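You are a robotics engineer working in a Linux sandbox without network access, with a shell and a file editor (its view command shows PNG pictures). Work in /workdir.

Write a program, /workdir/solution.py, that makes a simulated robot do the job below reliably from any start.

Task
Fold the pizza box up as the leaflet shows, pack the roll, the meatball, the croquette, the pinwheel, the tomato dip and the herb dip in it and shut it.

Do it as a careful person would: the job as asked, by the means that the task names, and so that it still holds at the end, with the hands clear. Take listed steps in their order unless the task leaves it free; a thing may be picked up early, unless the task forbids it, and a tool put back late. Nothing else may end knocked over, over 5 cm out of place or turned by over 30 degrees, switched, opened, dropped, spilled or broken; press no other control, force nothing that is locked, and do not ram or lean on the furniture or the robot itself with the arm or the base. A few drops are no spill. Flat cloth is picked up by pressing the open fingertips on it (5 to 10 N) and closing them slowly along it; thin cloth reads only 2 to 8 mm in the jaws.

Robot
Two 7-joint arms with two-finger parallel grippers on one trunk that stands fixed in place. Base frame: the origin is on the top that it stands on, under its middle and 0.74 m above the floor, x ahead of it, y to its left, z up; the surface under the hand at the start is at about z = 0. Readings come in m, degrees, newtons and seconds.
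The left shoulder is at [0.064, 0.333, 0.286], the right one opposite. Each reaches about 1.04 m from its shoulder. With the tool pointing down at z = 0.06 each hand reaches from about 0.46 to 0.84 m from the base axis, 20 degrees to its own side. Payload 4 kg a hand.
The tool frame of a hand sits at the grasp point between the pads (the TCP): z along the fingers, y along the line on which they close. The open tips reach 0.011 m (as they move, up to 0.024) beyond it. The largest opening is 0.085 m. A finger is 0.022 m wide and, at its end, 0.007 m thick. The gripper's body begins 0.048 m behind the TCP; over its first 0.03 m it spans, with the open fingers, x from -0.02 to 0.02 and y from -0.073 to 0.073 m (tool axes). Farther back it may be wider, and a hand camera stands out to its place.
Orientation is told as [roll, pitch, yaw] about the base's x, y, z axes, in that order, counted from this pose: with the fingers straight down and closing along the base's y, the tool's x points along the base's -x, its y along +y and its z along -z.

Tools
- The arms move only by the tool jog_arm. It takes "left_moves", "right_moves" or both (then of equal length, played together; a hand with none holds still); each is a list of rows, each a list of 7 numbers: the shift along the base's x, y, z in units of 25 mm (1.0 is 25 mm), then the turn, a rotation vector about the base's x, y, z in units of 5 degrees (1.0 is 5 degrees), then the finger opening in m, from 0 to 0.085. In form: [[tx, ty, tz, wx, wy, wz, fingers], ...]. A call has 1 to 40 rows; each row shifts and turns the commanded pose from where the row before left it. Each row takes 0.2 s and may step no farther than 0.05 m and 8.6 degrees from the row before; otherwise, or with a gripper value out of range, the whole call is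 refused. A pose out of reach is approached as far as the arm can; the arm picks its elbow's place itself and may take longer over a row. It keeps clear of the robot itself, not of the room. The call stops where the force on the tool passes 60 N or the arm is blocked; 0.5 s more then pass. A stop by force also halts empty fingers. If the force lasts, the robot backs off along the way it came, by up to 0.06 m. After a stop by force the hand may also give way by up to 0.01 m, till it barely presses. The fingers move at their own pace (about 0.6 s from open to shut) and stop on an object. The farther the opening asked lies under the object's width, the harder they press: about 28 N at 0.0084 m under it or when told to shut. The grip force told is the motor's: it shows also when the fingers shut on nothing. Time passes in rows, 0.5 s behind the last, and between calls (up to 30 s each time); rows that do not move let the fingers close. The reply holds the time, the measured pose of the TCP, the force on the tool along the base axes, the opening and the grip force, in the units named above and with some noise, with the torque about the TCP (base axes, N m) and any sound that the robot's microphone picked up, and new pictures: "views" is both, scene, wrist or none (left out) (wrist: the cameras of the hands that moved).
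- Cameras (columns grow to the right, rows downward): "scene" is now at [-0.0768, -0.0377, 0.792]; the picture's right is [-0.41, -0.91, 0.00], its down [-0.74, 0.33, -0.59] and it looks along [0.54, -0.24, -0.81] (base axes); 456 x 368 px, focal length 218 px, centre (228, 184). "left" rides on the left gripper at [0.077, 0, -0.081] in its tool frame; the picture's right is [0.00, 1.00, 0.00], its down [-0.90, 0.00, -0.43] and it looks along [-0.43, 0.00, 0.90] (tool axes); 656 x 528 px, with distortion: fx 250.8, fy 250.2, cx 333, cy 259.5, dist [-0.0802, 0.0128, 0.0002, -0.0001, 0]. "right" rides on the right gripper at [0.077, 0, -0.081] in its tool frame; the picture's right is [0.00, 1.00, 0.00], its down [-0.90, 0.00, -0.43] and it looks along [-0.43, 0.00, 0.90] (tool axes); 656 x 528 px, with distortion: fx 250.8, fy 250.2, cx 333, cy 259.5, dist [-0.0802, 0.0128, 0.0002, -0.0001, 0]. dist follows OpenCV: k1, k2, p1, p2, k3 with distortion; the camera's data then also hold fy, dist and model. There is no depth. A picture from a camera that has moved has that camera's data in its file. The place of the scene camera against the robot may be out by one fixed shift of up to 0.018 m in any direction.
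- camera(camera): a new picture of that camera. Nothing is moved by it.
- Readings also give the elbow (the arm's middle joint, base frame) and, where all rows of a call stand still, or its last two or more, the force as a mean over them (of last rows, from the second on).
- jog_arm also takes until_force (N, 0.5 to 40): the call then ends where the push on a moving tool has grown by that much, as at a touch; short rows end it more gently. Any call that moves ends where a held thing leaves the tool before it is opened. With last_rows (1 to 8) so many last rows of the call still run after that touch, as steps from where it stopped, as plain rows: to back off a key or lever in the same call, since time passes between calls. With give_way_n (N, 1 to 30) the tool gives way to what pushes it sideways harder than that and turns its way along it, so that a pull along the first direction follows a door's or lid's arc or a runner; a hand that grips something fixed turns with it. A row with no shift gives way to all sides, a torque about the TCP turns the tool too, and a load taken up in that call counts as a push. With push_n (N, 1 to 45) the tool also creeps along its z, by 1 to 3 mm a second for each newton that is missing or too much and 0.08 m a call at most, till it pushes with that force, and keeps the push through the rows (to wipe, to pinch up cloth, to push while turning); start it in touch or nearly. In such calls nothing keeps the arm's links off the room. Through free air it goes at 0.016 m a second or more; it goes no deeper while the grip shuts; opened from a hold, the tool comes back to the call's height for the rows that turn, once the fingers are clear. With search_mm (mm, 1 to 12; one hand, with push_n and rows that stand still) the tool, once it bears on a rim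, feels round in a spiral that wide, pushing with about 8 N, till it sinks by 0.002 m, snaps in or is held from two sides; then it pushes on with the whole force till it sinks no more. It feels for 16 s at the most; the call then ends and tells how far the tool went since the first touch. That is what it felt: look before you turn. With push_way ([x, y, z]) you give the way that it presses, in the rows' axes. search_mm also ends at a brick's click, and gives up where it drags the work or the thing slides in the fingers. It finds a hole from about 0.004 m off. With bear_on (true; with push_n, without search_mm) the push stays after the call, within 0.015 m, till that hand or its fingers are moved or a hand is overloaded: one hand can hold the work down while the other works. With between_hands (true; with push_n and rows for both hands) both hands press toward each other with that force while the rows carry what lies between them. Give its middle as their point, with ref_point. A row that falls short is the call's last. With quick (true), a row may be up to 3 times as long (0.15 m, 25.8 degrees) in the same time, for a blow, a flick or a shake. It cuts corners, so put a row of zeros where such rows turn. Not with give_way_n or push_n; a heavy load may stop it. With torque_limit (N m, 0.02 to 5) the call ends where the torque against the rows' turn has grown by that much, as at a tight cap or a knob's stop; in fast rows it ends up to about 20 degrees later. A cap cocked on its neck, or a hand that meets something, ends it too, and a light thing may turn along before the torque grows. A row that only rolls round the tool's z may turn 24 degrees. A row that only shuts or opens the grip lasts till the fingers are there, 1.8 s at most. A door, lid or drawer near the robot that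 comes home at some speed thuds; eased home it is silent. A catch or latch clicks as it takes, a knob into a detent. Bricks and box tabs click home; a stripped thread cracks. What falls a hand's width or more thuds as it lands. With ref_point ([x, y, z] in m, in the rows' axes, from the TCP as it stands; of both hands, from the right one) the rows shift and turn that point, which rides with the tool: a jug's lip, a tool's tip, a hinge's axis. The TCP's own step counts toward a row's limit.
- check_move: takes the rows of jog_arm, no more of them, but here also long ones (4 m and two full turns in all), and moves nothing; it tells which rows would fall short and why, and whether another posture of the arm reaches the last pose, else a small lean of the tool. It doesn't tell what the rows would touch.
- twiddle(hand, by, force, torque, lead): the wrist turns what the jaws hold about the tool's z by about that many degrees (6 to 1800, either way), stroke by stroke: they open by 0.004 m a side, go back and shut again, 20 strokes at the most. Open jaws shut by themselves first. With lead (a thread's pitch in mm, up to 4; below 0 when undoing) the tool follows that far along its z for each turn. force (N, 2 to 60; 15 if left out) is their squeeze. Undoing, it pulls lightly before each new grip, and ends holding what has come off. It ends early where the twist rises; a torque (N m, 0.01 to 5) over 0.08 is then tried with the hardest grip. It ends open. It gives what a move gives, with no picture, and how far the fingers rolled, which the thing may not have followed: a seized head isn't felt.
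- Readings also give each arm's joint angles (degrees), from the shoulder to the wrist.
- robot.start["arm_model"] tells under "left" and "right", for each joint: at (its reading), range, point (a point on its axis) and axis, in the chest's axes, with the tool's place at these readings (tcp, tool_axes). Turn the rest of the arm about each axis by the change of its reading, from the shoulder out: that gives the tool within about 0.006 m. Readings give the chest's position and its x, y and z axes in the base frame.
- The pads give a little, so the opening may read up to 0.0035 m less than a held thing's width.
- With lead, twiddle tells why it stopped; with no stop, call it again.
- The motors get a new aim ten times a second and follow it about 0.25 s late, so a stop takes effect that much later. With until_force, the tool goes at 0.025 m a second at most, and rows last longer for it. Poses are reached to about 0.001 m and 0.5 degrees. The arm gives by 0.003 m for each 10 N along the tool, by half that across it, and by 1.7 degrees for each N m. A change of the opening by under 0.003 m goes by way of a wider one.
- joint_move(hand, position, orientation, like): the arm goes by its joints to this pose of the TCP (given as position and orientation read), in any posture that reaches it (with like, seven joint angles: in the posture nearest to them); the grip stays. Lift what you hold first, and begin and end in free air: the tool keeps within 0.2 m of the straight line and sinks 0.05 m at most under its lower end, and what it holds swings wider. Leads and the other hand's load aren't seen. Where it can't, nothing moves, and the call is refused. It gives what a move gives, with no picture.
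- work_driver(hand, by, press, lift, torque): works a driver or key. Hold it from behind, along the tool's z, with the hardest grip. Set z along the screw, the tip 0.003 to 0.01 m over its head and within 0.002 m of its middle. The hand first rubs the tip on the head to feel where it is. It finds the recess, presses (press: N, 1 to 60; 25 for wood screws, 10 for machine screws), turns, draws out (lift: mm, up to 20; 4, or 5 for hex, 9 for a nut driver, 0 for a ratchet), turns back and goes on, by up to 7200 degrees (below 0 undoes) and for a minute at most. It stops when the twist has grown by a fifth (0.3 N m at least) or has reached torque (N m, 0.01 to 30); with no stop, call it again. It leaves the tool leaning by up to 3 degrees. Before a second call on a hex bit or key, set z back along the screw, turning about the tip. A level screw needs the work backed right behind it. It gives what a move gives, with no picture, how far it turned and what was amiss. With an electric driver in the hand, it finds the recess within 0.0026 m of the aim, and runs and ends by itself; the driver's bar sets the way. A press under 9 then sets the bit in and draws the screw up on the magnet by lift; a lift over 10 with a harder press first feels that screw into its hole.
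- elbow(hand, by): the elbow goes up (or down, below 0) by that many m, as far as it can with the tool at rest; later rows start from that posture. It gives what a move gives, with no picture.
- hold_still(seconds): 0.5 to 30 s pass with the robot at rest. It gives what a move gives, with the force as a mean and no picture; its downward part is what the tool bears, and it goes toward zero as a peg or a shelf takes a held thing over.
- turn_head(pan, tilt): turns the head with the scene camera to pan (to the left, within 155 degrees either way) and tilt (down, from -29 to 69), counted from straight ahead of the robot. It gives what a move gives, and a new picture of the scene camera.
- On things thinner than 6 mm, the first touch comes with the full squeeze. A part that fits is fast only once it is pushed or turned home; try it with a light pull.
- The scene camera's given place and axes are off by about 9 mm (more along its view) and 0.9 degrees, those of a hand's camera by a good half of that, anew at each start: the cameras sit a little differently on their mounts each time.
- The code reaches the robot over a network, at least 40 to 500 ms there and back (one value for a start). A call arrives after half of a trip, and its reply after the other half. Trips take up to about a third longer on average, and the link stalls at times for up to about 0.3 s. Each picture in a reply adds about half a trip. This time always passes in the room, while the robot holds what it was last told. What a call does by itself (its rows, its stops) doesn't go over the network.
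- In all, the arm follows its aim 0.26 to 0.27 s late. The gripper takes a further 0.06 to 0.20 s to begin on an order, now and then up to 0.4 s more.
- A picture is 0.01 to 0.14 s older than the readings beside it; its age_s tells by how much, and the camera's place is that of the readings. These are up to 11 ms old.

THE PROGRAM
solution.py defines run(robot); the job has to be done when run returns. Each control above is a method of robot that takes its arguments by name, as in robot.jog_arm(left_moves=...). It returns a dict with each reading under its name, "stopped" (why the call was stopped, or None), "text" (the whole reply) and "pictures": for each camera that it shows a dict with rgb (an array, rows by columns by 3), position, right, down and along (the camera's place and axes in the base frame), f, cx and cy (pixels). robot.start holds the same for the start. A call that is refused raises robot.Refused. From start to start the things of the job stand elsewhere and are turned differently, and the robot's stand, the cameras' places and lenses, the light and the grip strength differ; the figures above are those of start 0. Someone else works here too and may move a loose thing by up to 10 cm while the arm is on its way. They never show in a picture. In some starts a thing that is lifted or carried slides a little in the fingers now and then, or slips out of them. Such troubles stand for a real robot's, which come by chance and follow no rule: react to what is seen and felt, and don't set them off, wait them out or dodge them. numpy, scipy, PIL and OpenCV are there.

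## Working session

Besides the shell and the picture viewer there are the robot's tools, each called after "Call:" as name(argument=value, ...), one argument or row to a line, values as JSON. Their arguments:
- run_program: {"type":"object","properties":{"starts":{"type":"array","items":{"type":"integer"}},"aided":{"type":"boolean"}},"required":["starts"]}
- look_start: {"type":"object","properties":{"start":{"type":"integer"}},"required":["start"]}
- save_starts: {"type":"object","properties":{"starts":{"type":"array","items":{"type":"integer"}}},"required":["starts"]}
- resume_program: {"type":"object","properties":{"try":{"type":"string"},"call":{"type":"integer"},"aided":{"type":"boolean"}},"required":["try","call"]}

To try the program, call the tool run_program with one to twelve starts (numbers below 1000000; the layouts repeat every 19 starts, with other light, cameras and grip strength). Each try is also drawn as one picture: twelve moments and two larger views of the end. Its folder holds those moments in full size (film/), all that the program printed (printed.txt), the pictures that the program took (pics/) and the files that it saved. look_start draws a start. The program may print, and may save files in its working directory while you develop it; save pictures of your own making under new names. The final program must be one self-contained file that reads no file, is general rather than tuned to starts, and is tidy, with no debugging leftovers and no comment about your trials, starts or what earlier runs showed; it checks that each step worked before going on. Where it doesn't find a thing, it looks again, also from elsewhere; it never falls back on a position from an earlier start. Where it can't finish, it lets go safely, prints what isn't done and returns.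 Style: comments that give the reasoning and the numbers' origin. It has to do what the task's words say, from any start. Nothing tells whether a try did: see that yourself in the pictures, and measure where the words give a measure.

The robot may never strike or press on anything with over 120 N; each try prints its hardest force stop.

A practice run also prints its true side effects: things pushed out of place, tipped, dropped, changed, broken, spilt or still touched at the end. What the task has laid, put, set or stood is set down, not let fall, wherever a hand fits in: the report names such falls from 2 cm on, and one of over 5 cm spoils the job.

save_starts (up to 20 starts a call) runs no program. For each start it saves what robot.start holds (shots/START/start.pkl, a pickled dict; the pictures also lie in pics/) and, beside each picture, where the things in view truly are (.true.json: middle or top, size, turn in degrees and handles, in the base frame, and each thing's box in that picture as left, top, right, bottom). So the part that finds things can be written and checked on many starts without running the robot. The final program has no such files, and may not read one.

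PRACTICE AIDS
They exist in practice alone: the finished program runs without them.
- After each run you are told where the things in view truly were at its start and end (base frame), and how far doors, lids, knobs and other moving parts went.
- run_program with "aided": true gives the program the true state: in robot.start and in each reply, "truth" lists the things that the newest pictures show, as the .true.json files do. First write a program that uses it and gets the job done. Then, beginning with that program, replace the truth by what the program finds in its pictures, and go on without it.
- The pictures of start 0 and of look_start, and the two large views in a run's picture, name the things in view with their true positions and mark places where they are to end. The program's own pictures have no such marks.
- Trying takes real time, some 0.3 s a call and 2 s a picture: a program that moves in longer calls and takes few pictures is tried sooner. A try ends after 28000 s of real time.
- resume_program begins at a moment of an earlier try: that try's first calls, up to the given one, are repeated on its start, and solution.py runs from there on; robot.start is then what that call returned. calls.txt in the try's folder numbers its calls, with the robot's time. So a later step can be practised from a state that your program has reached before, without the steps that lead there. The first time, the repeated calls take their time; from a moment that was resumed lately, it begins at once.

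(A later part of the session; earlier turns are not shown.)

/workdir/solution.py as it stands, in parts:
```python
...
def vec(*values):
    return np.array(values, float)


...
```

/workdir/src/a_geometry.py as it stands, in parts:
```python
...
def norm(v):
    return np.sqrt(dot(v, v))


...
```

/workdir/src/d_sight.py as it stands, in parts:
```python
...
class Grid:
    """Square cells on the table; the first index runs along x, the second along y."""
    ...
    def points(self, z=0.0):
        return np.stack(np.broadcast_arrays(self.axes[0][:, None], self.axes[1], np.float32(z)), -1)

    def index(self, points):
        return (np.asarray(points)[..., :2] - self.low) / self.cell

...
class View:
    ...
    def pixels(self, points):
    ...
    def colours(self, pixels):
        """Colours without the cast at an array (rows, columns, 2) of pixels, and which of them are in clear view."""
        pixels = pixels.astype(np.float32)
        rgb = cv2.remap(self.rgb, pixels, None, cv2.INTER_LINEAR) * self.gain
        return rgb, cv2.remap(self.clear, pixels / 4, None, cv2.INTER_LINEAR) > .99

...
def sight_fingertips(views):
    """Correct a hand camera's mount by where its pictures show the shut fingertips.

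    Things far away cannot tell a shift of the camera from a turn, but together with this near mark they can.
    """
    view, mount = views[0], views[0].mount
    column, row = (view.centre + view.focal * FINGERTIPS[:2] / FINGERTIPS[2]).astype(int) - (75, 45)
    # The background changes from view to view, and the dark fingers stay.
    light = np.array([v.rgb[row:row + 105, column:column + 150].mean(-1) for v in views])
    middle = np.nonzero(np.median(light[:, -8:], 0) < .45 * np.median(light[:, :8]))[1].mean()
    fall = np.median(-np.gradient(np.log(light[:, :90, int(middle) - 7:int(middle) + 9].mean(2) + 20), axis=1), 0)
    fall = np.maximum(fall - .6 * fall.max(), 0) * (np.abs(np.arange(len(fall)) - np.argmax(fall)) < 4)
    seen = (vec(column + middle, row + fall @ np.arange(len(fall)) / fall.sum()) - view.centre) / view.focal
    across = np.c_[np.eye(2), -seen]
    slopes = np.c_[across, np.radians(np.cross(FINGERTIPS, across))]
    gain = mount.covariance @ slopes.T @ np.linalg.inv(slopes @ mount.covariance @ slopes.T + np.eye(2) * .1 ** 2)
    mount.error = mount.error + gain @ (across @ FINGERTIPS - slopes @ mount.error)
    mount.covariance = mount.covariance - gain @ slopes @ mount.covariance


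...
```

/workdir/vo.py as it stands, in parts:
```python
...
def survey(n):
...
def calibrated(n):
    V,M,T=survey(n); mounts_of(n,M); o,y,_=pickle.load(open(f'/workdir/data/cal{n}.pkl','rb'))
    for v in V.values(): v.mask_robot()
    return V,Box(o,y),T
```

```bash
cd /workdir && cat vo.py t1.py t7.py dev/s1.py mk.sh last.py
```

```text
# offline helpers for vision
import glob,pickle,types,sys,time,os
exec(''.join(open(f).read() for f in sorted(glob.glob('/workdir/src/*.py'))))
np.set_printoptions(precision=1,suppress=True,linewidth=200)
def true_frame(seen):
    b=seen.get('pizza box')
    if not b: return None
    P=[(vec(0,-1.75),b['centre'])]+[(vec(*v),seen['pizza box '+n][k]) for n,k,v in (('inside','top',(0,0)),('left side','pivot',(-96.5,-1.75)),('right side','pivot',(96.5,-1.75)),('front wall','pivot',(0,-78.2)),('back wall','pivot',(0,74.7))) if 'pizza box '+n in seen]
    a=np.array([p[0] for p in P]);c=np.array([p[1][:2] for p in P])*1000
    ys=b['yaw']+np.linspace(-.5,.5,21); e=[np.var(c-a@turn(Z,y)[:2,:2].T,0).sum()+.1*(y-b['yaw'])**2 for y in ys]; y=ys[np.argmin(e)]
    return Box((c-a@turn(Z,y)[:2,:2].T).mean(0),y)
def true_folds(seen): return {k[10:].replace('lid ',''):v['now'] for k,v in seen.items() if k.startswith('pizza box') and 'now' in v}
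def mkview(name,cam,reply,mounts):
    a=Arms(types.SimpleNamespace(start=reply),None)
    v=View(cam,mounts.setdefault(name,Mount(name if name in HANDS else 'scene')),np.vstack([BODY]+[a.balls(h) for h in HANDS]))
    v.pose=a.measured(name) if name in HANDS else None
    return v
def survey(n):
    d=pickle.load(open(f'/workdir/data/survey{n}.pkl','rb')); mounts={}; views={}; seen={}
    for e in d:
        seen.update({t['name']:t for t in e['truth'] or []})
        if e['tag']=='start': continue
        cam=dict(e['cam'],rgb=cv2.imdecode(e['cam']['rgb'],1))
        name=e['name'] if e['name']!='scene' or e['tag']=='pan0' else e['tag']
        views[e['name'][0]+e['tag'].replace('pan','').replace('p','')]=mkview(name,cam,e['reply'],mounts)
    return views,mounts,seen
def overlay(box,view,scale=1):
    im=cv2.resize(view.rgb[:,:,::-1].copy(),None,fx=scale,fy=scale,interpolation=cv2.INTER_CUBIC)
    m=cv2.resize(view.clear,im.shape[1::-1])<.5; im[m]=im[m]*.6+(60,0,0)
    p,a,o,_=contour(box,view)
    for q,k in zip((view.pixels(p)+.5)*scale-.5,o): cv2.circle(im,tuple(int(round(x)) for x in q),1,(0,0,255) if k else (255,255,0),-1)
    return im

def mounts_of(n,M=None):
    M={} if M is None else M
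    for k,v in pickle.load(open(f'/workdir/data/cal{n}.pkl','rb'))[2].items(): vars(M.setdefault(k,Mount(k))).update(v)
    return M

def calibrated(n):
    V,M,T=survey(n); mounts_of(n,M); o,y,_=pickle.load(open(f'/workdir/data/cal{n}.pkl','rb'))
    for v in V.values(): v.mask_robot()
    return V,Box(o,y),T
from vo import *
flat=dict.fromkeys(CREASES,.05)
HD=[3,3,3,.4,.4,.4]; SD=[12,12,12,.8,.8,.8]
keys='s0 l0 l2 l3 l4 r0 r2 r3 r4'.split()
for n in map(int,sys.argv[1:]):
    V,M,T=survey(n); t=time.time(); vs=[V[k] for k in keys]
    for h in 'lr': sight_fingertips([V[k] for k in keys if k[0]==h])
    b0=search_box(Box(),[V['s0'],V['l0'],V['r0']]); t1=time.time(); tb=true_frame(T)
    b,left,met=fit_box(b0,vs,8,flat,True)
    print(n,tb.local(b0.origin)[:2],round(wrap(b0.yaw-tb.yaw),1),'fit',tb.local(b.origin)[:2],round(wrap(b.yaw-tb.yaw),2),f"d{left['place']:.1f} met{met:.2f} t{t1-t:.1f} {time.time()-t1:.1f}",M['left'].error,M['right'].error)
    pickle.dump((b.origin,b.yaw,{k:vars(m) for k,m in M.items()}),open(f'data/cal{n}.pkl','wb'))
cv2.imwrite('pics/t.png',np.hstack([overlay(b,V[k],1.5)[:600] for k in ('r0','r3')]))
from vo import *
names=['roll','meatball','croquette','pinwheel','tomato dip','herb dip']; S={k:[] for k in names+['card']}; ims=[]; tips=[]
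for n in range(19):
    V,B,T=calibrated(n)
    for h in 'lr': v=V[h+'3']; c,r=v.pixels(v.given_place+v.given_axes@FINGERTIPS).round().astype(int); t=v.rgb[r-15:r+24,c-19:c+20,::-1].copy(); t[15,:4]=t[15,-4:]=t[:8,19]=(0,0,255); tips.append(t)
    for k in S:
        t=T['pizza box' if k=='card' else k]; c=np.array(t['centre'])*1000; z=30 if 'dip' in k else c[2]+5
        g=Grid(c-10,c+10.1,2)
        for q,v in V.items():
            rgb,cl=v.colours(v.pixels(g.points(z)))
            if cl.all() and norm((v.place-c)[:2])<v.place[2]: m=np.median(rgb.reshape(-1,3),0); S[k].append((hue(m),100*(m.max()-m.min())/(m.max()+m.min()+12),m.max()))
    c=np.mean([T[k]['centre'] for k in names[:4]],0)*1000; g=Grid(c-105,c+105,1.4)
    best=max(V.values(),key=lambda v:v.colours(v.pixels(g.points(15)))[1].mean()-norm(v.place-c)/1500)
    ims.append(best.colours(best.pixels(g.points(15)))[0].clip(0,255).astype(np.uint8)[:,:,::-1])
for k in S: print(k,len(S[k]),*np.percentile(S[k],[1,50,99],0).T.round())
ims.append(ims[0]*0); cv2.imwrite('pics/t.png',np.vstack([np.hstack(ims[:10]),np.hstack(ims[10:]),cv2.resize(np.hstack(tips),(1500,39))]))
import pickle
class Room0:
    def clearance(self,p):
        d=(norm(p[...,None,:]-BODY[:,:3])-BODY[:,3]).min(-1)
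        return np.minimum(d,630-p[...,0])
def run(robot):
    a=Arms(robot,Room0()); out=[]
    def keep(r,tag):
        for c,p in r['pictures'].items():
            q=dict(p); q['rgb']=cv2.imencode('.png',p['rgb'])[1]
            out.append(dict(tag=tag,name=c,cam=q,truth=r.get('truth'),reply={k:v for k,v in a.reply.items() if k not in('pictures','truth')}))
    keep(robot.start,'start')
    try:
        def up(h):
            p=raised(a.told[h],350)._replace(w=0); d=(p.tip-SHOULDER[h])*vec(1,1,0)
            return shifted(p,-unit(d)*max(0,norm(d)-540))
        a.trace_both({h:[up(h)] for h in HANDS},pace=12)
        def P(h,x,y,c): return Pose(vec(x,y*SIDE[h],350),down(c*SIDE[h]),0)
        for h in HANDS: a.travel(h,P(h,340,400,-90),350)
        for pan in (-50,50,0):
            a.reply=robot.turn_head(pan=pan,tilt=62); keep(a.reply,f'pan{pan}')
        for h in HANDS:
            keep(robot.camera(camera=h),'p0')
            for i,p in enumerate(((450,250,10),(380,-60,-90),(250,-20,180),(450,60,60))):
                a.travel(h,P(h,*p),350); keep(robot.camera(camera=h),f'p{i+1}')
            a.travel(h,P(h,340,400,-90),350)
    finally:
        pickle.dump(out,open('survey.pkl','wb'))
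#!/bin/bash
cd /workdir; python3 - "$@" <<'P'
import sys,pickle,glob,zlib
a=sys.argv[1:]; r=None
if len(a)>1: r=zlib.compress(pickle.load(open(glob.glob(f'runs/{a[1]}*/**/hist.pkl',recursive=True)[0],'rb'))[int(a[2])])
open('solution.py','w').write(''.join(open(f).read() for f in sorted(glob.glob('src/*.py')))+f'RESUME={r!r}\n'+open('dev/harness.py').read()+open(a[0]).read())
P
python3 -m py_compile solution.py
import glob,sys,os,cv2,numpy as np
d=sorted(glob.glob('/workdir/runs/*'),key=lambda p:int(os.path.basename(p).split('_')[0]))[-1]
print(d)
for f in glob.glob(d+'/**/log.txt',recursive=True): print(''.join(l for l in open(f) if (l[0]!='.' and not l.startswith(('==== leg','plan')) and ' press ' not in l and 'LOOK  ' not in l) or 'x' in sys.argv))
if os.path.exists(d+'/printed.txt'): print(open(d+'/printed.txt').read()[-300:])
fs=sorted(glob.glob(d+'/**/v[0-9]*.png',recursive=True))
if fs:
    ims=[]
    for f in ([f for f in fs if any(f'v{int(n):03d}' in f for n in sys.argv[1:] if n.isdigit())] or fs[-6:]):
        im=cv2.imread(f)
        if 'scene' not in f: im=im[:430]
        im=cv2.resize(im,(492,322),interpolation=cv2.INTER_AREA); im=(255*(im/255.)**.7).astype(np.uint8)
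        cv2.putText(im,os.path.basename(f)[1:-4],(5,315),0,.6,(0,255,255),2); ims.append(im)
    while len(ims)%3: ims.append(ims[0]*0)
    cv2.imwrite('/workdir/pics/last.png',np.vstack([np.hstack(ims[i:i+3]) for i in range(0,len(ims),3)]))
```

```bash
cd /workdir && cat > t8.py <<'E'
from vo import *
keys='s0 l0 l2 l3 l4 r0 r2 r3 r4'.split()
rows=[];data={}
for n in range(19):
    V,M,T=survey(n)
    for h in 'lr':
        vs=[V[k] for k in keys if k[0]==h]; view=vs[0]
        column,row=(view.centre+view.focal*FINGERTIPS[:2]/FINGERTIPS[2]).astype(int)-(75,45)
        crops=np.array([v.rgb[row:row+105,column:column+150] for v in vs]); data[n,h]=crops
pickle.dump(data,open('data/tips.pkl','wb'))
ims=[np.hstack([c[10:100,40:110,::-1] for c in data[k]]) for k in list(data)[:24]]
im=np.vstack([np.hstack(ims[i:i+4]) for i in range(0,24,4)]); im=(255*(im/255.)**.6).astype(np.uint8)
cv2.imwrite('pics/t.png',im)
E
python3 t8.py
```

```text
(no output)
```

View /workdir/pics/t.png

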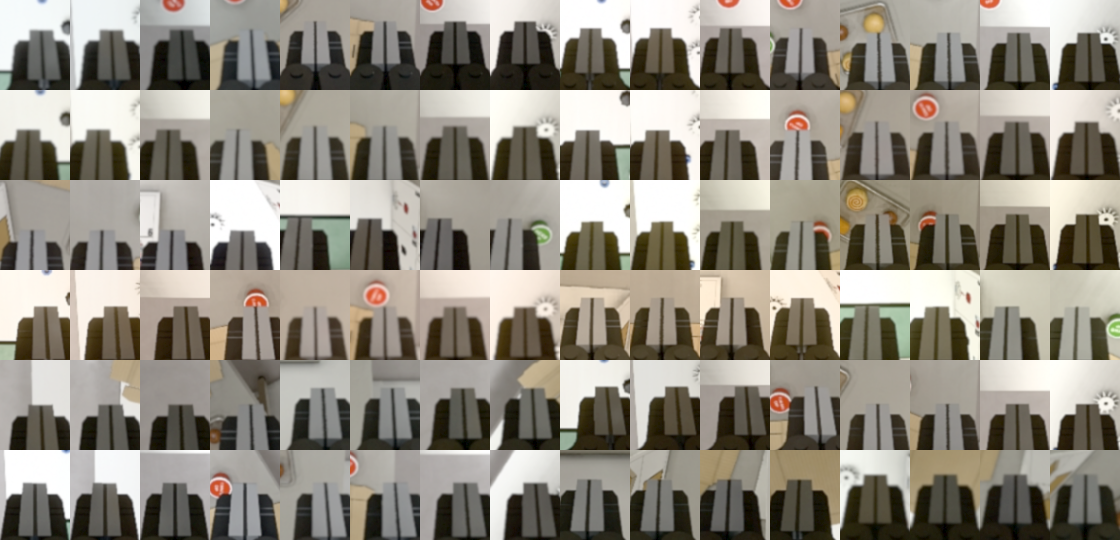

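```bash
cd /workdir && cat > t8.py <<'E'
from vo import *
data=pickle.load(open('data/tips.pkl','rb'))
def find(light):
    # light: views, rows, cols
    dark = np.median(light / np.median(light[:, :8], (1, 2), keepdims=True), 0) < .45
    middle = int(np.nonzero(dark[-8:])[1].mean())
    shade = np.log(light + 20)
    seam = np.median(ndimage.gaussian_filter1d(shade, 1.2, 2, order=2), 0)
    shoulder = len(dark) - int(dark[:, [middle - 20, middle + 20]].sum(0).mean())
    col = middle-8+np.argmax(seam[shoulder - 6:shoulder + 10, middle-8:middle+9].sum(0))
    top = max(shoulder - 24, 0)
    fall = np.median(-np.gradient(shade[:, top:shoulder - 2, col - 4:col + 5].mean(2), axis=1), 0)
    def peak(f):
        f = np.maximum(f - .6 * f.max(), 0) * (np.abs(np.arange(len(f)) - np.argmax(f)) < 4)
        return f @ np.arange(len(f)) / f.sum()
    return middle,middle-8+peak(seam[shoulder - 6:shoulder + 10, middle-8:middle+9].sum(0)), top+peak(fall), shoulder
ims=[]
for k,c in data.items():
    m0,m,r,s=find(c.mean(-1)); print(k,m0,round(m,1),round(r,1),round(s-r,1),end=' | ')
    im=cv2.resize(np.median(c,0).astype(np.uint8)[:,:,::-1],None,fx=2,fy=2); cv2.drawMarker(im,(int(m*2+1),int(r*2+1)),(0,0,255),0,14); ims.append(im[30:150,90:210])
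ims+=[ims[0]*0]*2
cv2.imwrite('pics/t.png',np.vstack([np.hstack(ims[i:i+10]) for i in range(0,40,10)]))
E
python3 t8.py
```

```text
(0, 'l') 79 81.5 40.0 11.0 | (0, 'r') 74 74.7 31.4 10.6 | (1, 'l') 74 70.0 38.0 12.0 | (1, 'r') 78 78.4 42.5 10.5 | (2, 'l') 66 67.6 49.5 11.5 | (2, 'r') 74 74.4 46.0 12.0 | (3, 'l') 65 66.6 50.0 11.0 | (3, 'r') 76 76.4 41.5 11.5 | (4, 'l') 71 71.3 59.8 12.2 | (4, 'r') 56 58.4 48.3 11.7 | (5, 'l') 70 71.4 51.4 11.6 | (5, 'r') 77 76.9 43.9 11.1 | (6, 'l') 87 85.8 46.3 11.7 | (6, 'r') 75 74.5 46.6 11.4 | (7, 'l') 75 71.5 37.5 11.5 | (7, 'r') 65 66.1 46.4 11.6 | (8, 'l') 81 80.5 54.5 11.5 | (8, 'r') 80 82.9 37.9 14.1 | (9, 'l') 75 72.2 46.7 17.3 | (9, 'r') 76 77.3 53.6 11.4 | (10, 'l') 74 74.5 43.1 10.9 | (10, 'r') 88 85.7 42.5 11.5 | (11, 'l') 66 68.3 39.3 11.7 | (11, 'r') 72 75.2 34.5 11.5 | (12, 'l') 65 66.9 49.0 12.0 | (12, 'r') 78 78.4 71.0 14.0 | (13, 'l') 83 82.3 54.5 10.5 | (13, 'r') 72 79.3 44.0 21.0 | (14, 'l') 79 79.8 47.7 12.3 | (14, 'r') 71 65.7 50.3 16.7 | (15, 'l') 70 71.3 45.4 10.6 | (15, 'r') 75 75.9 55.6 12.4 | (16, 'l') 78 79.0 42.6 11.4 | (16, 'r') 75 72.6 39.4 10.6 | (17, 'l') 71 72.6 41.6 11.4 | (17, 'r') 75 75.3 52.6 12.4 | (18, 'l') 72 73.1 45.1 10.9 | (18, 'r') 79 85.5 35.8 13.2 | 
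```

View /workdir/pics/t.png

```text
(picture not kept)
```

```bash
cd /workdir && python3 - <<'E'
s=open('src/d_sight.py').read()
a=s.index("    # The background changes from view to view"); b=s.index("    across = np.c_[np.eye(2), -seen]")
s=s[:a]+'''    # The background changes from view to view, and the fingers stay.
    shade = np.median([np.log(v.rgb[row:row + 125, column:column + 150].mean(-1) + 20) for v in views], 0)
    # Their picture: grey pads 23 px wide with a dark seam, and 12 px lower the black fingers, 57 px wide.
    shape = np.ones((45, 71), np.float32)
    shape[10:, 24:47] = .4
    shape[22:, 7:24] = shape[22:, 47:64] = shape[10:, 34:37] = 0
    x, y = np.add(cv2.minMaxLoc(cv2.matchTemplate(shade.astype(np.float32), shape, cv2.TM_CCOEFF_NORMED))[3], (35, 10))
    seam = ndimage.gaussian_filter1d(shade[y + 3:y + 14].mean(0), 1.2, order=2)[x - 4:x + 5]
    fall = -np.gradient(shade[:, x - 5:x + 6].mean(1))[y - 4:y + 5]
    finer = [np.average(np.arange(-4, 5), weights=np.maximum(f - .6 * f.max(), 1e-9)) for f in (seam, fall)]
    seen = (vec(column + x, row + y) + finer - view.centre) / view.focal
'''+s[b:]
open('src/d_sight.py','w').write(s)
E
python3 t1.py $(seq 0 18)
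```

```text
0 [-4.   2.8] 0.0 fit [-0.   0.5] 0.07 d0.3 met0.94 t0.7 0.2 [-3.9  3.4  2.3  0.1  0.4 -0.1] [ -0.3   6.2 -10.4  -0.1   0.3   0.2]
1 [-1.7  0.7] -0.2 fit [0.  0.5] 0.13 d0.3 met0.96 t0.8 0.2 [ 2.   3.  -8.3 -0.   0.2 -0.1] [-2.1  1.1 -4.2 -0.1  0.2 -0.2]
2 [4.1 2. ] 0.1 fit [0.9 0.1] -0.27 d0.3 met0.97 t0.7 0.2 [ 3.2 -1.3  3.1  0.1  0.2 -0.1] [ 0.4 -0.3  3.6 -0.2  0.   0.4]
3 [ 2.7 -0.4] -0.1 fit [ 0.2 -0.4] -0.2 d0.3 met0.94 t0.8 0.2 [ 3.  -1.6  2.4  0.1  0.5  0.1] [-0.4  2.4  3.9 -0.  -0.1 -0.1]
4 [-0.1  0.8] -0.4 fit [-0.2 -0.3] 0.05 d0.4 met0.96 t0.8 0.2 [ 1.5 -4.8  7.8  0.3 -0.  -0.3] [ 6.5 -0.7  3.3 -0.   0.6 -0.2]
5 [-2.  -1.1] -0.3 fit [ 0.8 -0.2] -0.15 d0.3 met0.94 t0.8 0.2 [ 3.  -3.1 -5.4  0.2 -0.5  0.3] [-1.   0.3 -4.3 -0.   0.  -0.2]
6 [-5.5  6.6] 0.1 fit [0.1 1.7] -0.3 d0.3 met0.96 t0.8 0.2 [-4.4  0.7  3.8  0.2 -0.3 -0.1] [-0.1 -1.9 -5.5 -0.2  0.3  0.8]
7 [-1.6 -1.8] 0.3 fit [ 0.2 -0.8] -0.05 d0.4 met0.95 t0.8 0.2 [ 2.1  4.3 -2.4  0.1 -0.2  0.2] [ 3.6 -0.4  2.8 -0.2  0.3  0.4]
8 [-1.5 -1.5] -0.3 fit [-0.4 -0.2] -0.03 d0.3 met0.97 t0.7 0.2 [-3.3 -3.4  5.8 -0.1  0.3  0. ] [-4.1  3.2  1.2 -0.5  0.2  0.2]
9 [-6.3 -0.9] 0.0 fit [ 0.1 -0.6] 0.15 d0.3 met0.96 t0.8 0.2 [-6.6  4.9  0.5  0.1  0.4 -0.1] [-1.8 -3.  -2.   0.5  0.3 -0.1]
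10 [5.8 3.4] -1.1 fit [0.  0.3] -0.19 d0.3 met0.98 t0.8 0.2 [-1.1  0.7  2.8 -0.5  0.6 -0.6] [-6.4  1.6  4.2 -0.3  0.6 -0.4]
11 [-2.   2.9] -0.2 fit [0.2 0.2] -0.05 d0.2 met0.97 t0.8 0.2 [ 3.5  4.4  4.9  0.3 -0.2 -0.2] [ 0.2  4.9 -1.1 -0.2 -0.2 -0.3]
12 [-4.5 -0. ] -0.4 fit [0.2 0.8] 0.27 d0.4 met0.94 t0.8 0.2 [ 3.3 -0.9 -0.5  0.3  0.2 -0.6] [-1.1 -8.4 21.1 -0.4 -0.2 -0.2]
13 [-2.6  1.1] -1.0 fit [ 0.1 -0.9] -0.26 d0.3 met0.97 t0.8 0.2 [ -4.2  -6.7 -14.7   0.1   0.1  -0.5] [-3.   3.7 -6.4 -0.   0.4 -0.6]
14 [6.1 4. ] -0.2 fit [-0.1  0.1] -0.18 d0.3 met0.97 t0.8 0.2 [-3.1 -1.2  6.5 -0.5  0.5  0.2] [-2.3  0.4 -9.9 -0.5 -0.3 -0.5]
15 [3.8 3.6] 0.5 fit [-0.1  0.2] -0.03 d0.3 met0.97 t0.8 0.2 [ 1.6 -0.3  1.5 -0.4  0.  -0.2] [-0.2 -3.8 10.2 -0.3  0.   0.3]
16 [ 1.7 -0.5] -0.6 fit [ 1.  -0.4] -0.13 d0.3 met0.96 t0.8 0.2 [-2.5 -0.3 -4.  -0.6  0.2 -0.4] [  0.3   1.1 -10.2  -0.5   0.4   0.2]
17 [ 8.  -2.3] -0.3 fit [-0.3  0.3] -0.07 d0.3 met0.96 t0.8 0.2 [ 1.8  2.9  4.   0.2 -0.3  0.1] [-1.7 -1.4 13.8 -0.1  0.7  0. ]
18 [1.1 0.3] 0.3 fit [-0.   0.3] 0.06 d0.2 met0.98 t0.8 0.2 [ 1.7 -0.2 -0.  -0.3 -0.3  0.4] [-3.4  6.   3.9  0.3 -0.7  0.1]
```

```bash
cd /workdir && cat > t7.py <<'E'
from vo import *
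names=['roll','meatball','croquette','pinwheel','tomato dip','herb dip']; ims=[]; dips=[]
def crop(V,c,r,cell,z):
    g=Grid(np.round(c)-r,np.round(c)+r-.01,cell)
    best=max(V.values(),key=lambda v:v.colours(v.pixels(g.points(z)))[1].mean()-norm(v.place-c)/1500)
    return best.colours(best.pixels(g.points(z)))[0].clip(0,255).astype(np.uint8)[:,:,::-1]
for n in range(19):
    V,B,T=calibrated(n)
    ims.append(crop(V,np.mean([T[k]['centre'] for k in names[:4]],0)*1000,105,1.5,15))
    dips+=[crop(V,np.array(T[k]['centre'])*1000,52.5,1.5,30) for k in names[4:]]
ims.append(ims[0]*0); dips+=[dips[0]*0]*2
cv2.imwrite('pics/t.png',np.vstack([np.hstack(ims[:10]),np.hstack(ims[10:]),np.hstack(dips[:20]),np.hstack(dips[20:])]))
for k in names: print(T[k])
print([ (k,v.get('centre'),v.get('size')) for k,v in T.items() if not k.startswith('pizza box') and k not in names])
E
python3 t7.py; ls runs/048*/ runs/048*/*/ | head -40
```

```text
{'name': 'roll', 'centre': [0.181, 0.205, 0.019], 'size': [0.042, 0.042, 0.03], 'yaw': -102.0, 'tilt': 0, 'foot_top_z': [0.004, 0.035]}
{'name': 'meatball', 'centre': [0.252, 0.197, 0.019], 'size': [0.035, 0.035, 0.03], 'yaw': -102.0, 'tilt': 0, 'foot_top_z': [0.004, 0.034]}
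{'name': 'croquette', 'centre': [0.19, 0.285, 0.017], 'size': [0.046, 0.027, 0.025], 'yaw': -102.0, 'tilt': 0, 'foot_top_z': [0.004, 0.029]}
{'name': 'pinwheel', 'centre': [0.261, 0.276, 0.014], 'size': [0.043, 0.043, 0.02], 'yaw': -102.0, 'tilt': 0, 'foot_top_z': [0.004, 0.025]}
{'name': 'tomato dip', 'centre': [0.295, -0.363, 0.015], 'size': [0.049, 0.049, 0.03], 'yaw': 159.0, 'tilt': 0, 'foot_top_z': [0.0, 0.03]}
{'name': 'herb dip', 'centre': [0.192, -0.42, 0.015], 'size': [0.049, 0.049, 0.03], 'yaw': 108.0, 'tilt': 0, 'foot_top_z': [0.0, 0.03]}
[('pin wheel', [0.28, -0.6, 0.006], [0.056, 0.056, 0.012]), ('baking tray', [0.221, 0.241, 0.006], [0.14, 0.16, 0.011])]
runs/048_start17/:
calls.txt
film
film.png
hist.pkl
log.txt
pics
printed.txt
solution.py
v499_scene.pkl
v499_scene.png
v507_scene.pkl
v507_scene.png
v508_left.pkl
v508_left.png
v510_scene.pkl
v510_scene.png
v511_left.pkl
v511_left.png
v513_scene.pkl
v513_scene.png
v514_left.pkl
v514_left.png
v516_scene.pkl
v516_scene.png
v517_left.pkl
v517_left.png
v519_scene.pkl
v519_scene.png
v520_left.pkl
v520_left.png
v522_scene.pkl
v522_scene.png
v523_left.pkl
v523_left.png
v525_scene.pkl
v525_scene.png
v526_left.pkl
v526_left.png
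v528_scene.pkl
```

View /workdir/pics/t.png

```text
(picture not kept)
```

```bash
cd /workdir && cat old/e_job_v1.py dev/x.py
```

```text
# ---------------------------------------------------------------- the job

CARD = 3.0
HOVER = 75.0


def crease(box, name, along=0.0):
    """A frame on a crease: x points out over the flat panel, y runs along the crease."""
    origin, yaw = {"left side": ((-96.5, 0), 180), "right side": ((96.5, 0), 0),
                   "front wall": ((0, -78.2), -90), "back wall": ((0, 74.7), 90),
                   "left wing": ((-92, 198), 180), "right wing": ((92, 198), 0),
                   "flap": ((0, 257.6), 90)}[name]
    return box.child(origin, yaw).child((0, along), 0)


def pusher(frame, camera, out, z, lean=2.0):
    """Shut fingers whose leading lower edge lies `out` from the crease and `z` over the table."""
    return frame.pose(vec(out, 0, z) + turn(Y, lean) @ X * 11, down(camera, lean))


class Job:
    def __init__(self, robot):
        self.robot = robot
        self.arms = Arms(robot)
        self.box = None
        self.holder = None
        self.table = 0.0
        self.floor = HOVER

    def rise(self, hand, z=None):
        pose = self.arms.told[hand]
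        z = z or self.floor
        if pose.tip[2] < z - 1:
            self.arms.move(hand, at_height(pose, z))
        if self.holder == hand:
            self.holder = None

    def make_way(self, hand, poses):
        """Take this hand aside if the other one needs the room for these poses."""
        arms = self.arms
        swept = arm_balls(OTHER[hand], poses + [at_height(p, max(self.floor, p.tip[2])) for p in poses])
        if gaps(postures(hand, [arms.told[hand]])[1], swept)[0] > 35:
            return
        self.rise(hand)
        swept = np.vstack([swept, arm_balls(OTHER[hand], [arms.told[OTHER[hand]]])])
        places = [Frame(SHOULDER[hand][:2], yaw).pose((r, 0, z), down(camera), arms.told[hand].w)
                  for yaw in range(-90, 91, 10) for r in (270, 340, 410, 480) for z in self.floor + vec(30, 110, 200)
                  for camera in (-120, -60, 0, 60, 120)]
        joints, balls, _ = postures(hand, places)
        merit = (np.minimum(np.minimum(gaps(balls, swept) - 45, arms.ease(hand, places)), 15)
                 - np.abs(joints - arms.joints(hand)).max(1) / 20)
        arms.travel(hand, places[np.argmax(merit)], self.floor)

    def approach(self, hand, pose):
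        """Bring a hand to hover over a pose."""
        self.rise(hand)
        if abs(self.arms.told[hand].w - pose.w) > 1:
            self.arms.move(hand, self.arms.told[hand]._replace(w=pose.w), rest=2)
        self.arms.travel(hand, at_height(pose, max(self.floor, pose.tip[2])), self.floor)

    def hold_poses(self, box, spots):
        poses = []
        for u, v in spots:
            for lean, toward, camera in itertools.product((12, 25, 36), range(0, 360, 30), (0, 180)):
                R = down(toward + camera, lean, toward)
                poses.append(box.pose((u, v, CARD + 11 * sind(lean)), R))
        return poses

    def plan(self, box, variants, spots, keep=True):
        """Choose the working hand, a variant (key -> poses) and where the other hand holds."""
        arms, holds = self.arms, self.hold_poses(box, spots)
        options = []
        for hand in HANDS:
            other = OTHER[hand]
            hold_ease = None
            for key, poses in variants.items():
                poses = poses + [at_height(p, max(self.floor, p.tip[2])) for p in (poses[0], poses[-1])]
                ease = arms.ease(hand, poses).min()
                if ease < 0:
                    continue
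                swept = arm_balls(hand, poses)
                if hold_ease is None:
                    hold_ease = np.minimum(arms.ease(other, holds),
                                           arms.ease(other, [at_height(p, self.floor) for p in holds]))
                    usable = np.flatnonzero(hold_ease > 0)
                    hold_joints, hold_balls, _ = postures(other, holds)
                turn_cost = np.abs(postures(hand, poses[:1])[0][0] - arms.joints(hand)).max() / 90
                if keep and self.holder == other:
                    local = box.local(arms.told[other].tip)
                    if min(norm(local[:2] - spot) for spot in spots) < 12:
                        margin = min(ease, gaps(postures(other, [arms.told[other]])[1], swept)[0])
                        options.append((min(margin, 25) + 10 * (margin > 8) - turn_cost, margin, hand, key, None))
                if len(usable):
                    margin = np.minimum(np.minimum(gaps(hold_balls[usable], swept), hold_ease[usable]), ease)
                    merit = (np.minimum(margin, 25) - 10 * np.array([1 + holds[i].R[2, 2] for i in usable])
                             - np.abs(hold_joints[usable] - arms.joints(other)).max(1) / 180)
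                    best = np.argmax(merit)
                    options.append((merit[best] - turn_cost, margin[best], hand, key, holds[usable[best]]))
        if not options:
            return -np.inf, None, None, None
        return max(options, key=lambda option: option[0])[1:]

    def prepare(self, variants, spots):
        """Set one hand down on the card; returns the other hand and the variant that it can do."""
        margin, hand, key, hold = self.plan(self.box, variants, spots)
        note("plan", margin, hand, key, hold and self.box.local(hold.tip), hold and -self.box.R.T @ hold.R[:, 2] * 10)
        if margin < 0:
            raise Failed("the arms cannot reach this fold together")
        if hold is not None:
            arms, other = self.arms, OTHER[hand]
            self.rise(hand)
            self.make_way(hand, [hold])
            self.approach(other, hold)
            arms.move(other, shifted(hold, 4 * Z))
            self.press(other, hold, 44)
            self.holder = other
        return hand, key

    def press(self, hand, pose, force):
        """Press down at the pose with that force; the arm gives by 1 mm for each 2.5 to 4.5 N."""
        depth = force / 4.5
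        for _ in range(4):
            self.arms.trace(hand, [shifted(pose, -depth * Z)], pace=4, rest=3)
            felt = self.arms.force(hand)[2]
            if felt > .85 * force:
                return
            depth += min((force - felt) / 2.8, 8)
        raise Failed("the hand met nothing to press on")

    def lift_edge(self, hand, frame, camera, length, angle, bite):
        """Prise a flat panel up by friction on its 3 mm edge."""
        arms = self.arms
        arms.move(hand, pusher(frame, camera, length + 6, -.7))
        arc = [pusher(frame, camera, (length - bite) * cosd(a) - .5 * bite * sind(a), (length - .4 * bite) * sind(a) - .7)
               for a in np.linspace(0, angle, 8)]
        arms.trace(hand, arc[:1] * 3 + arc, pace=5, rest=0)
        arms.trace(hand, [pusher(frame, camera, length + 6, (length - 3) * sind(angle))], pace=8, rest=0)

    def fold_flat(self, name, length, low, spots, places, bite=9):
        rising = [((length - 4) * cosd(a) + 1.5 * sind(a), max(2, length * sind(a) - 10.5)) for a in range(18, 91, 8)]
        over = [(-.5 * length, length - 12.5), (-.68 * length, .5 * length), (9.5 - length, low)]
        variants = {}
        for along, camera in itertools.product(places, (0, 180)):
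            frame = crease(self.box, name, along)
            variants[along, camera] = [pusher(frame, camera, *p) for p in ((length + 7, 0), rising[-1], over[-1])]
        hand, (along, camera) = self.prepare(variants, spots)
        self.approach(hand, variants[along, camera][0])
        self.relocate(hand)
        frame = crease(self.box, name, along)
        self.lift_edge(hand, frame, camera, length, 55, bite)
        self.relocate(hand)
        frame = crease(self.box, name, along)
        self.arms.trace(hand, [pusher(frame, camera, *p) for p in [(length + 6, 3)] + rising + over], pace=7, rest=1)
        depth = 0
        while self.arms.measured(hand).tip[2] > low + .7 and self.arms.force(hand)[2] < 30 and depth < 16:
            depth += np.clip(self.arms.measured(hand).tip[2] - low, 1.5, 4)
            self.arms.trace(hand, [pusher(frame, camera, 9.5 - length, low - depth)], rest=3)
        self.relocate(hand)
        self.arms.trace(hand, [pusher(frame, camera, *p) for p in over[1::-1] + rising[:-4:-1]], pace=9, rest=0)
        self.rise(hand, length + 30)
        self.relocate(hand)

    def straighten(self, name, spots):
        def route(along, camera):
            return [pusher(crease(self.box, name, along), camera, out, 22) for out in (22, -2, 15)]

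        hand, key = self.prepare({key: route(*key) for key in itertools.product((-30, 30), (0, 180))}, spots)
        self.approach(hand, route(*key)[0])
        self.arms.move(hand, *route(*key))
        self.rise(hand)
        self.relocate(hand)

    def roll_over(self):
        def route(camera):
            frame = crease(self.box, "front wall")
            return [frame.pose((out + 7, 0, z), down(camera)) for out, z in
                    ((75, 45), (40, 62), (0, 70), (-26, 70), (-38, 58), (-38, 42), (-36, 33), (-33, 25), (-27, 20), (-35, 40), (-30, 66), (-10, 95))]

        self.floor = 100
        hand, camera = self.prepare({c: route(c) for c in (90, 270)}, [(u, v) for u in (-45, 0, 45) for v in (10, 30)])
        poses = route(camera)
        self.approach(hand, poses[0])
        self.arms.move(hand, poses[0])
        self.legs(hand, [poses[:5], poses[5:6], poses[6:7], poses[7:8], poses[8:9], poses[9:]])

    def carry_box(self, goal):
        start, arms = self.box, self.arms
        frames = [Frame(start.origin + (goal.origin - start.origin) * t, start.yaw + wrap(goal.yaw - start.yaw) * t)
                  for t in np.linspace(0, 1, 8)]
        routes = {(hand, camera): [frame.pose((0, -74.8, 15), down(camera)) for frame in frames]
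                  for hand in HANDS for camera in (0, 180)}
        hand, camera = max(routes, key=lambda key: arms.ease(key[0], routes[key]).min())
        route = routes[hand, camera]
        self.rise(OTHER[hand])
        self.make_way(OTHER[hand], route)
        self.approach(hand, route[0]._replace(w=34))
        arms.move(hand, route[0]._replace(w=34))
        arms.grip(hand, 0)
        arms.trace(hand, route, pace=10)
        arms.grip(hand, 26)
        self.rise(hand)
        self.relocate(hand)

    def raise_front(self):
        def hook(frame, camera, out, z, lean, w=50):
            return frame.pose(vec(out, 0, z) - turn(Y, lean) @ X * w / 2, down(camera, lean), w)

        def route(frame, camera):
            return ([hook(frame, camera, 88, 5, 30), hook(frame, camera, 66, 5, 30)]
                    + [hook(frame, camera, 66 * cosd(a) + 1.5 * sind(a), 1.5 + 62 * sind(a), min(30, (90 - a) * .5))
                       for a in range(10, 91, 10)])

        frame = crease(self.box, "front wall")
        variants = {(c, d): [pusher(frame, c, 92, 0), pusher(frame, c, 60, 30)] + route(frame, d)[::2]
                    for c in (0, 180) for d in (90, 270)}
        hand, (c, d) = self.prepare(variants, [(u, v) for u in (-45, 0, 45) for v in (10, 30)])
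        self.approach(hand, variants[c, d][0])
        self.relocate(hand)
        frame = crease(self.box, "front wall")
        self.lift_edge(hand, frame.child((42, 0), 0), c, 42.8, 55, 8)
        self.relocate(hand)
        self.approach(hand, route(frame, d)[0])
        self.relocate(hand)
        mark(self, "prised")
        poses = route(crease(self.box, "front wall"), d)
        self.arms.move(hand, poses[0])
        self.arms.trace(hand, poses, pace=8)
        true_look(self, hand)
        self.arms.trace(hand, poses[:3:-1], pace=9)
        self.rise(hand, 100)
        self.relocate(hand)

    def legs(self, hand, legs):
        for leg in legs:
            self.arms.trace(hand, leg, pace=6)
            true_look(self, hand)
            mark(self, "leg")

    def fold_ear(self, side, end, target):
        """side: -1 left, 1 right; end: -1 front, 1 back."""
        def stroke(camera, angles):
            hinge = vec(96.5 * side, 71.5 if end > 0 else -75, 7)
            poses = []
            for a in angles:
                along, outward = vec(-side * sind(a), end * cosd(a), 0), vec(side * cosd(a), end * sind(a), 0)
                half = 11 * abs(sind(a)) + 11.5 * abs(cosd(a))
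                poses.append(self.box.pose(hinge + 33 * along + (half + 1.5) * outward, down(camera)))
            return poses

        variants = {camera: stroke(camera, np.linspace(-55, target, 6)) for camera in (0, 90, 180, 270)}
        spots = [(u, v) for u in (-45, 0, 45) for v in (-25, 25) if u * side <= 0 or v * end < 0]
        hand, camera = self.prepare(variants, spots)
        self.approach(hand, variants[camera][0])
        self.relocate(hand)
        poses = stroke(camera, np.linspace(-55, target, 24))
        self.arms.move(hand, poses[0])
        self.arms.trace(hand, poses, pace=7)
        self.relocate(hand)
        self.arms.trace(hand, stroke(camera, np.linspace(target, 70, 10)), pace=9, rest=0)
        self.rise(hand)
        self.relocate(hand)

    def slide(self, hand, spot, camera, goal, w=70, depth=8, pace=8):
        start = self.box
        local = Pose(vec(*spot, CARD), down(camera), w)
        self.make_way(OTHER[hand], [start.pose(*local), goal.pose(*local)])
        self.approach(hand, start.pose(*local))
        self.arms.move(hand, shifted(start.pose(*local), 4 * Z))
        local = shifted(local, -depth * Z)
        frames = [Frame(start.origin + (goal.origin - start.origin) * t, start.yaw + wrap(goal.yaw - start.yaw) * t)
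                  for t in np.linspace(0, 1, 10)]
        self.arms.trace(hand, [frame.pose(*local) for frame in frames], pace=pace)
        self.rise(hand)
        self.relocate(hand)
        note("slid", start.local(self.box.origin), self.box.yaw - start.yaw, "of", start.local(goal.origin), goal.yaw - start.yaw)


def precrease(self,name,length,spots,places,top=66):
    rising = [((length - 4) * cosd(a) + 1.5 * sind(a), max(2, length * sind(a) - 10.5)) for a in np.linspace(18, top, 7)]
    variants = {(al,c):[pusher(crease(self.box,name,al),c,*p) for p in ((length+7,0),rising[-1])] for al in places for c in (0,180)}
    hand,(al,c)=self.prepare(variants,spots)
    self.approach(hand,variants[al,c][0]); self.relocate(hand)
    self.lift_edge(hand,crease(self.box,name,al),c,length,55,9); self.relocate(hand)
    fr=crease(self.box,name,al)
    self.arms.trace(hand,[pusher(fr,c,*p) for p in [(length+6,3)]+rising],pace=7,rest=1); self.relocate(hand)
    self.arms.trace(hand,[pusher(fr,c,length+6,20)],pace=9,rest=0); self.rise(hand); self.relocate(hand)
def jaw(fr,c,t,s,w,lean=35):
    bw=min(t,90)
    p=vec(40*cosd(bw)+(143-s)*cosd(t)+1.5*sind(t),0,1.5+40*sind(bw)+(143-s)*sind(t)-1.5*cosd(t))
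    return hook(fr,c,p[0],p[2],w,lean)
def hook(fr,c,out,z,w,lean=35): return fr.pose(vec(out,0,z)-turn(Y,lean)@X*w/2,down(c,lean),w)
def clamp(j,side,c,t,out,r=105,deep=18,lean=8):
    bw=min(90,t-8)
    v=74.7+40*cosd(bw)+r*cosd(t); z=1.5+40*sind(bw)+r*sind(t)
    return pusher(j.box.child((93.5*side,v),90-90*side),c,out-deep*sind(lean),z-deep,lean)
def pair(j,steps):
    a=j.arms; best=None
    for s,cl,cr in itertools.product((1,-1),(0,180),(0,180)):
        r={'left':[clamp(j,s,cl,*p) for p in steps],'right':[clamp(j,-s,cr,*p) for p in steps]}
        m=min(a.ease(h,r[h]+[at_height(r[h][0],j.floor)],arm_balls(OTHER[h],r[OTHER[h]])).min() for h in HANDS)
        if best is None or m>best[0]: best=(m,(s,cl,cr),r)
    note('pair',*best[:2]); return best[2]
def corner(j,side,c,t,r,out,drop=0):
    bw=min(90,t-8)
    v=74.7+40*cosd(bw)+r*cosd(t)+1.5*sind(t); z=1.5+40*sind(bw)+r*sind(t)-1.5*cosd(t)-drop
    T=turn(vec(0,cosd(38),-sind(38)),11.5*side)
    across=T@X*side*85
    first=vec(side*(93.5+out)-across[0],v,z)
    return j.box.pose(first+across/2+T@Y*11,T@down(c),85)
```

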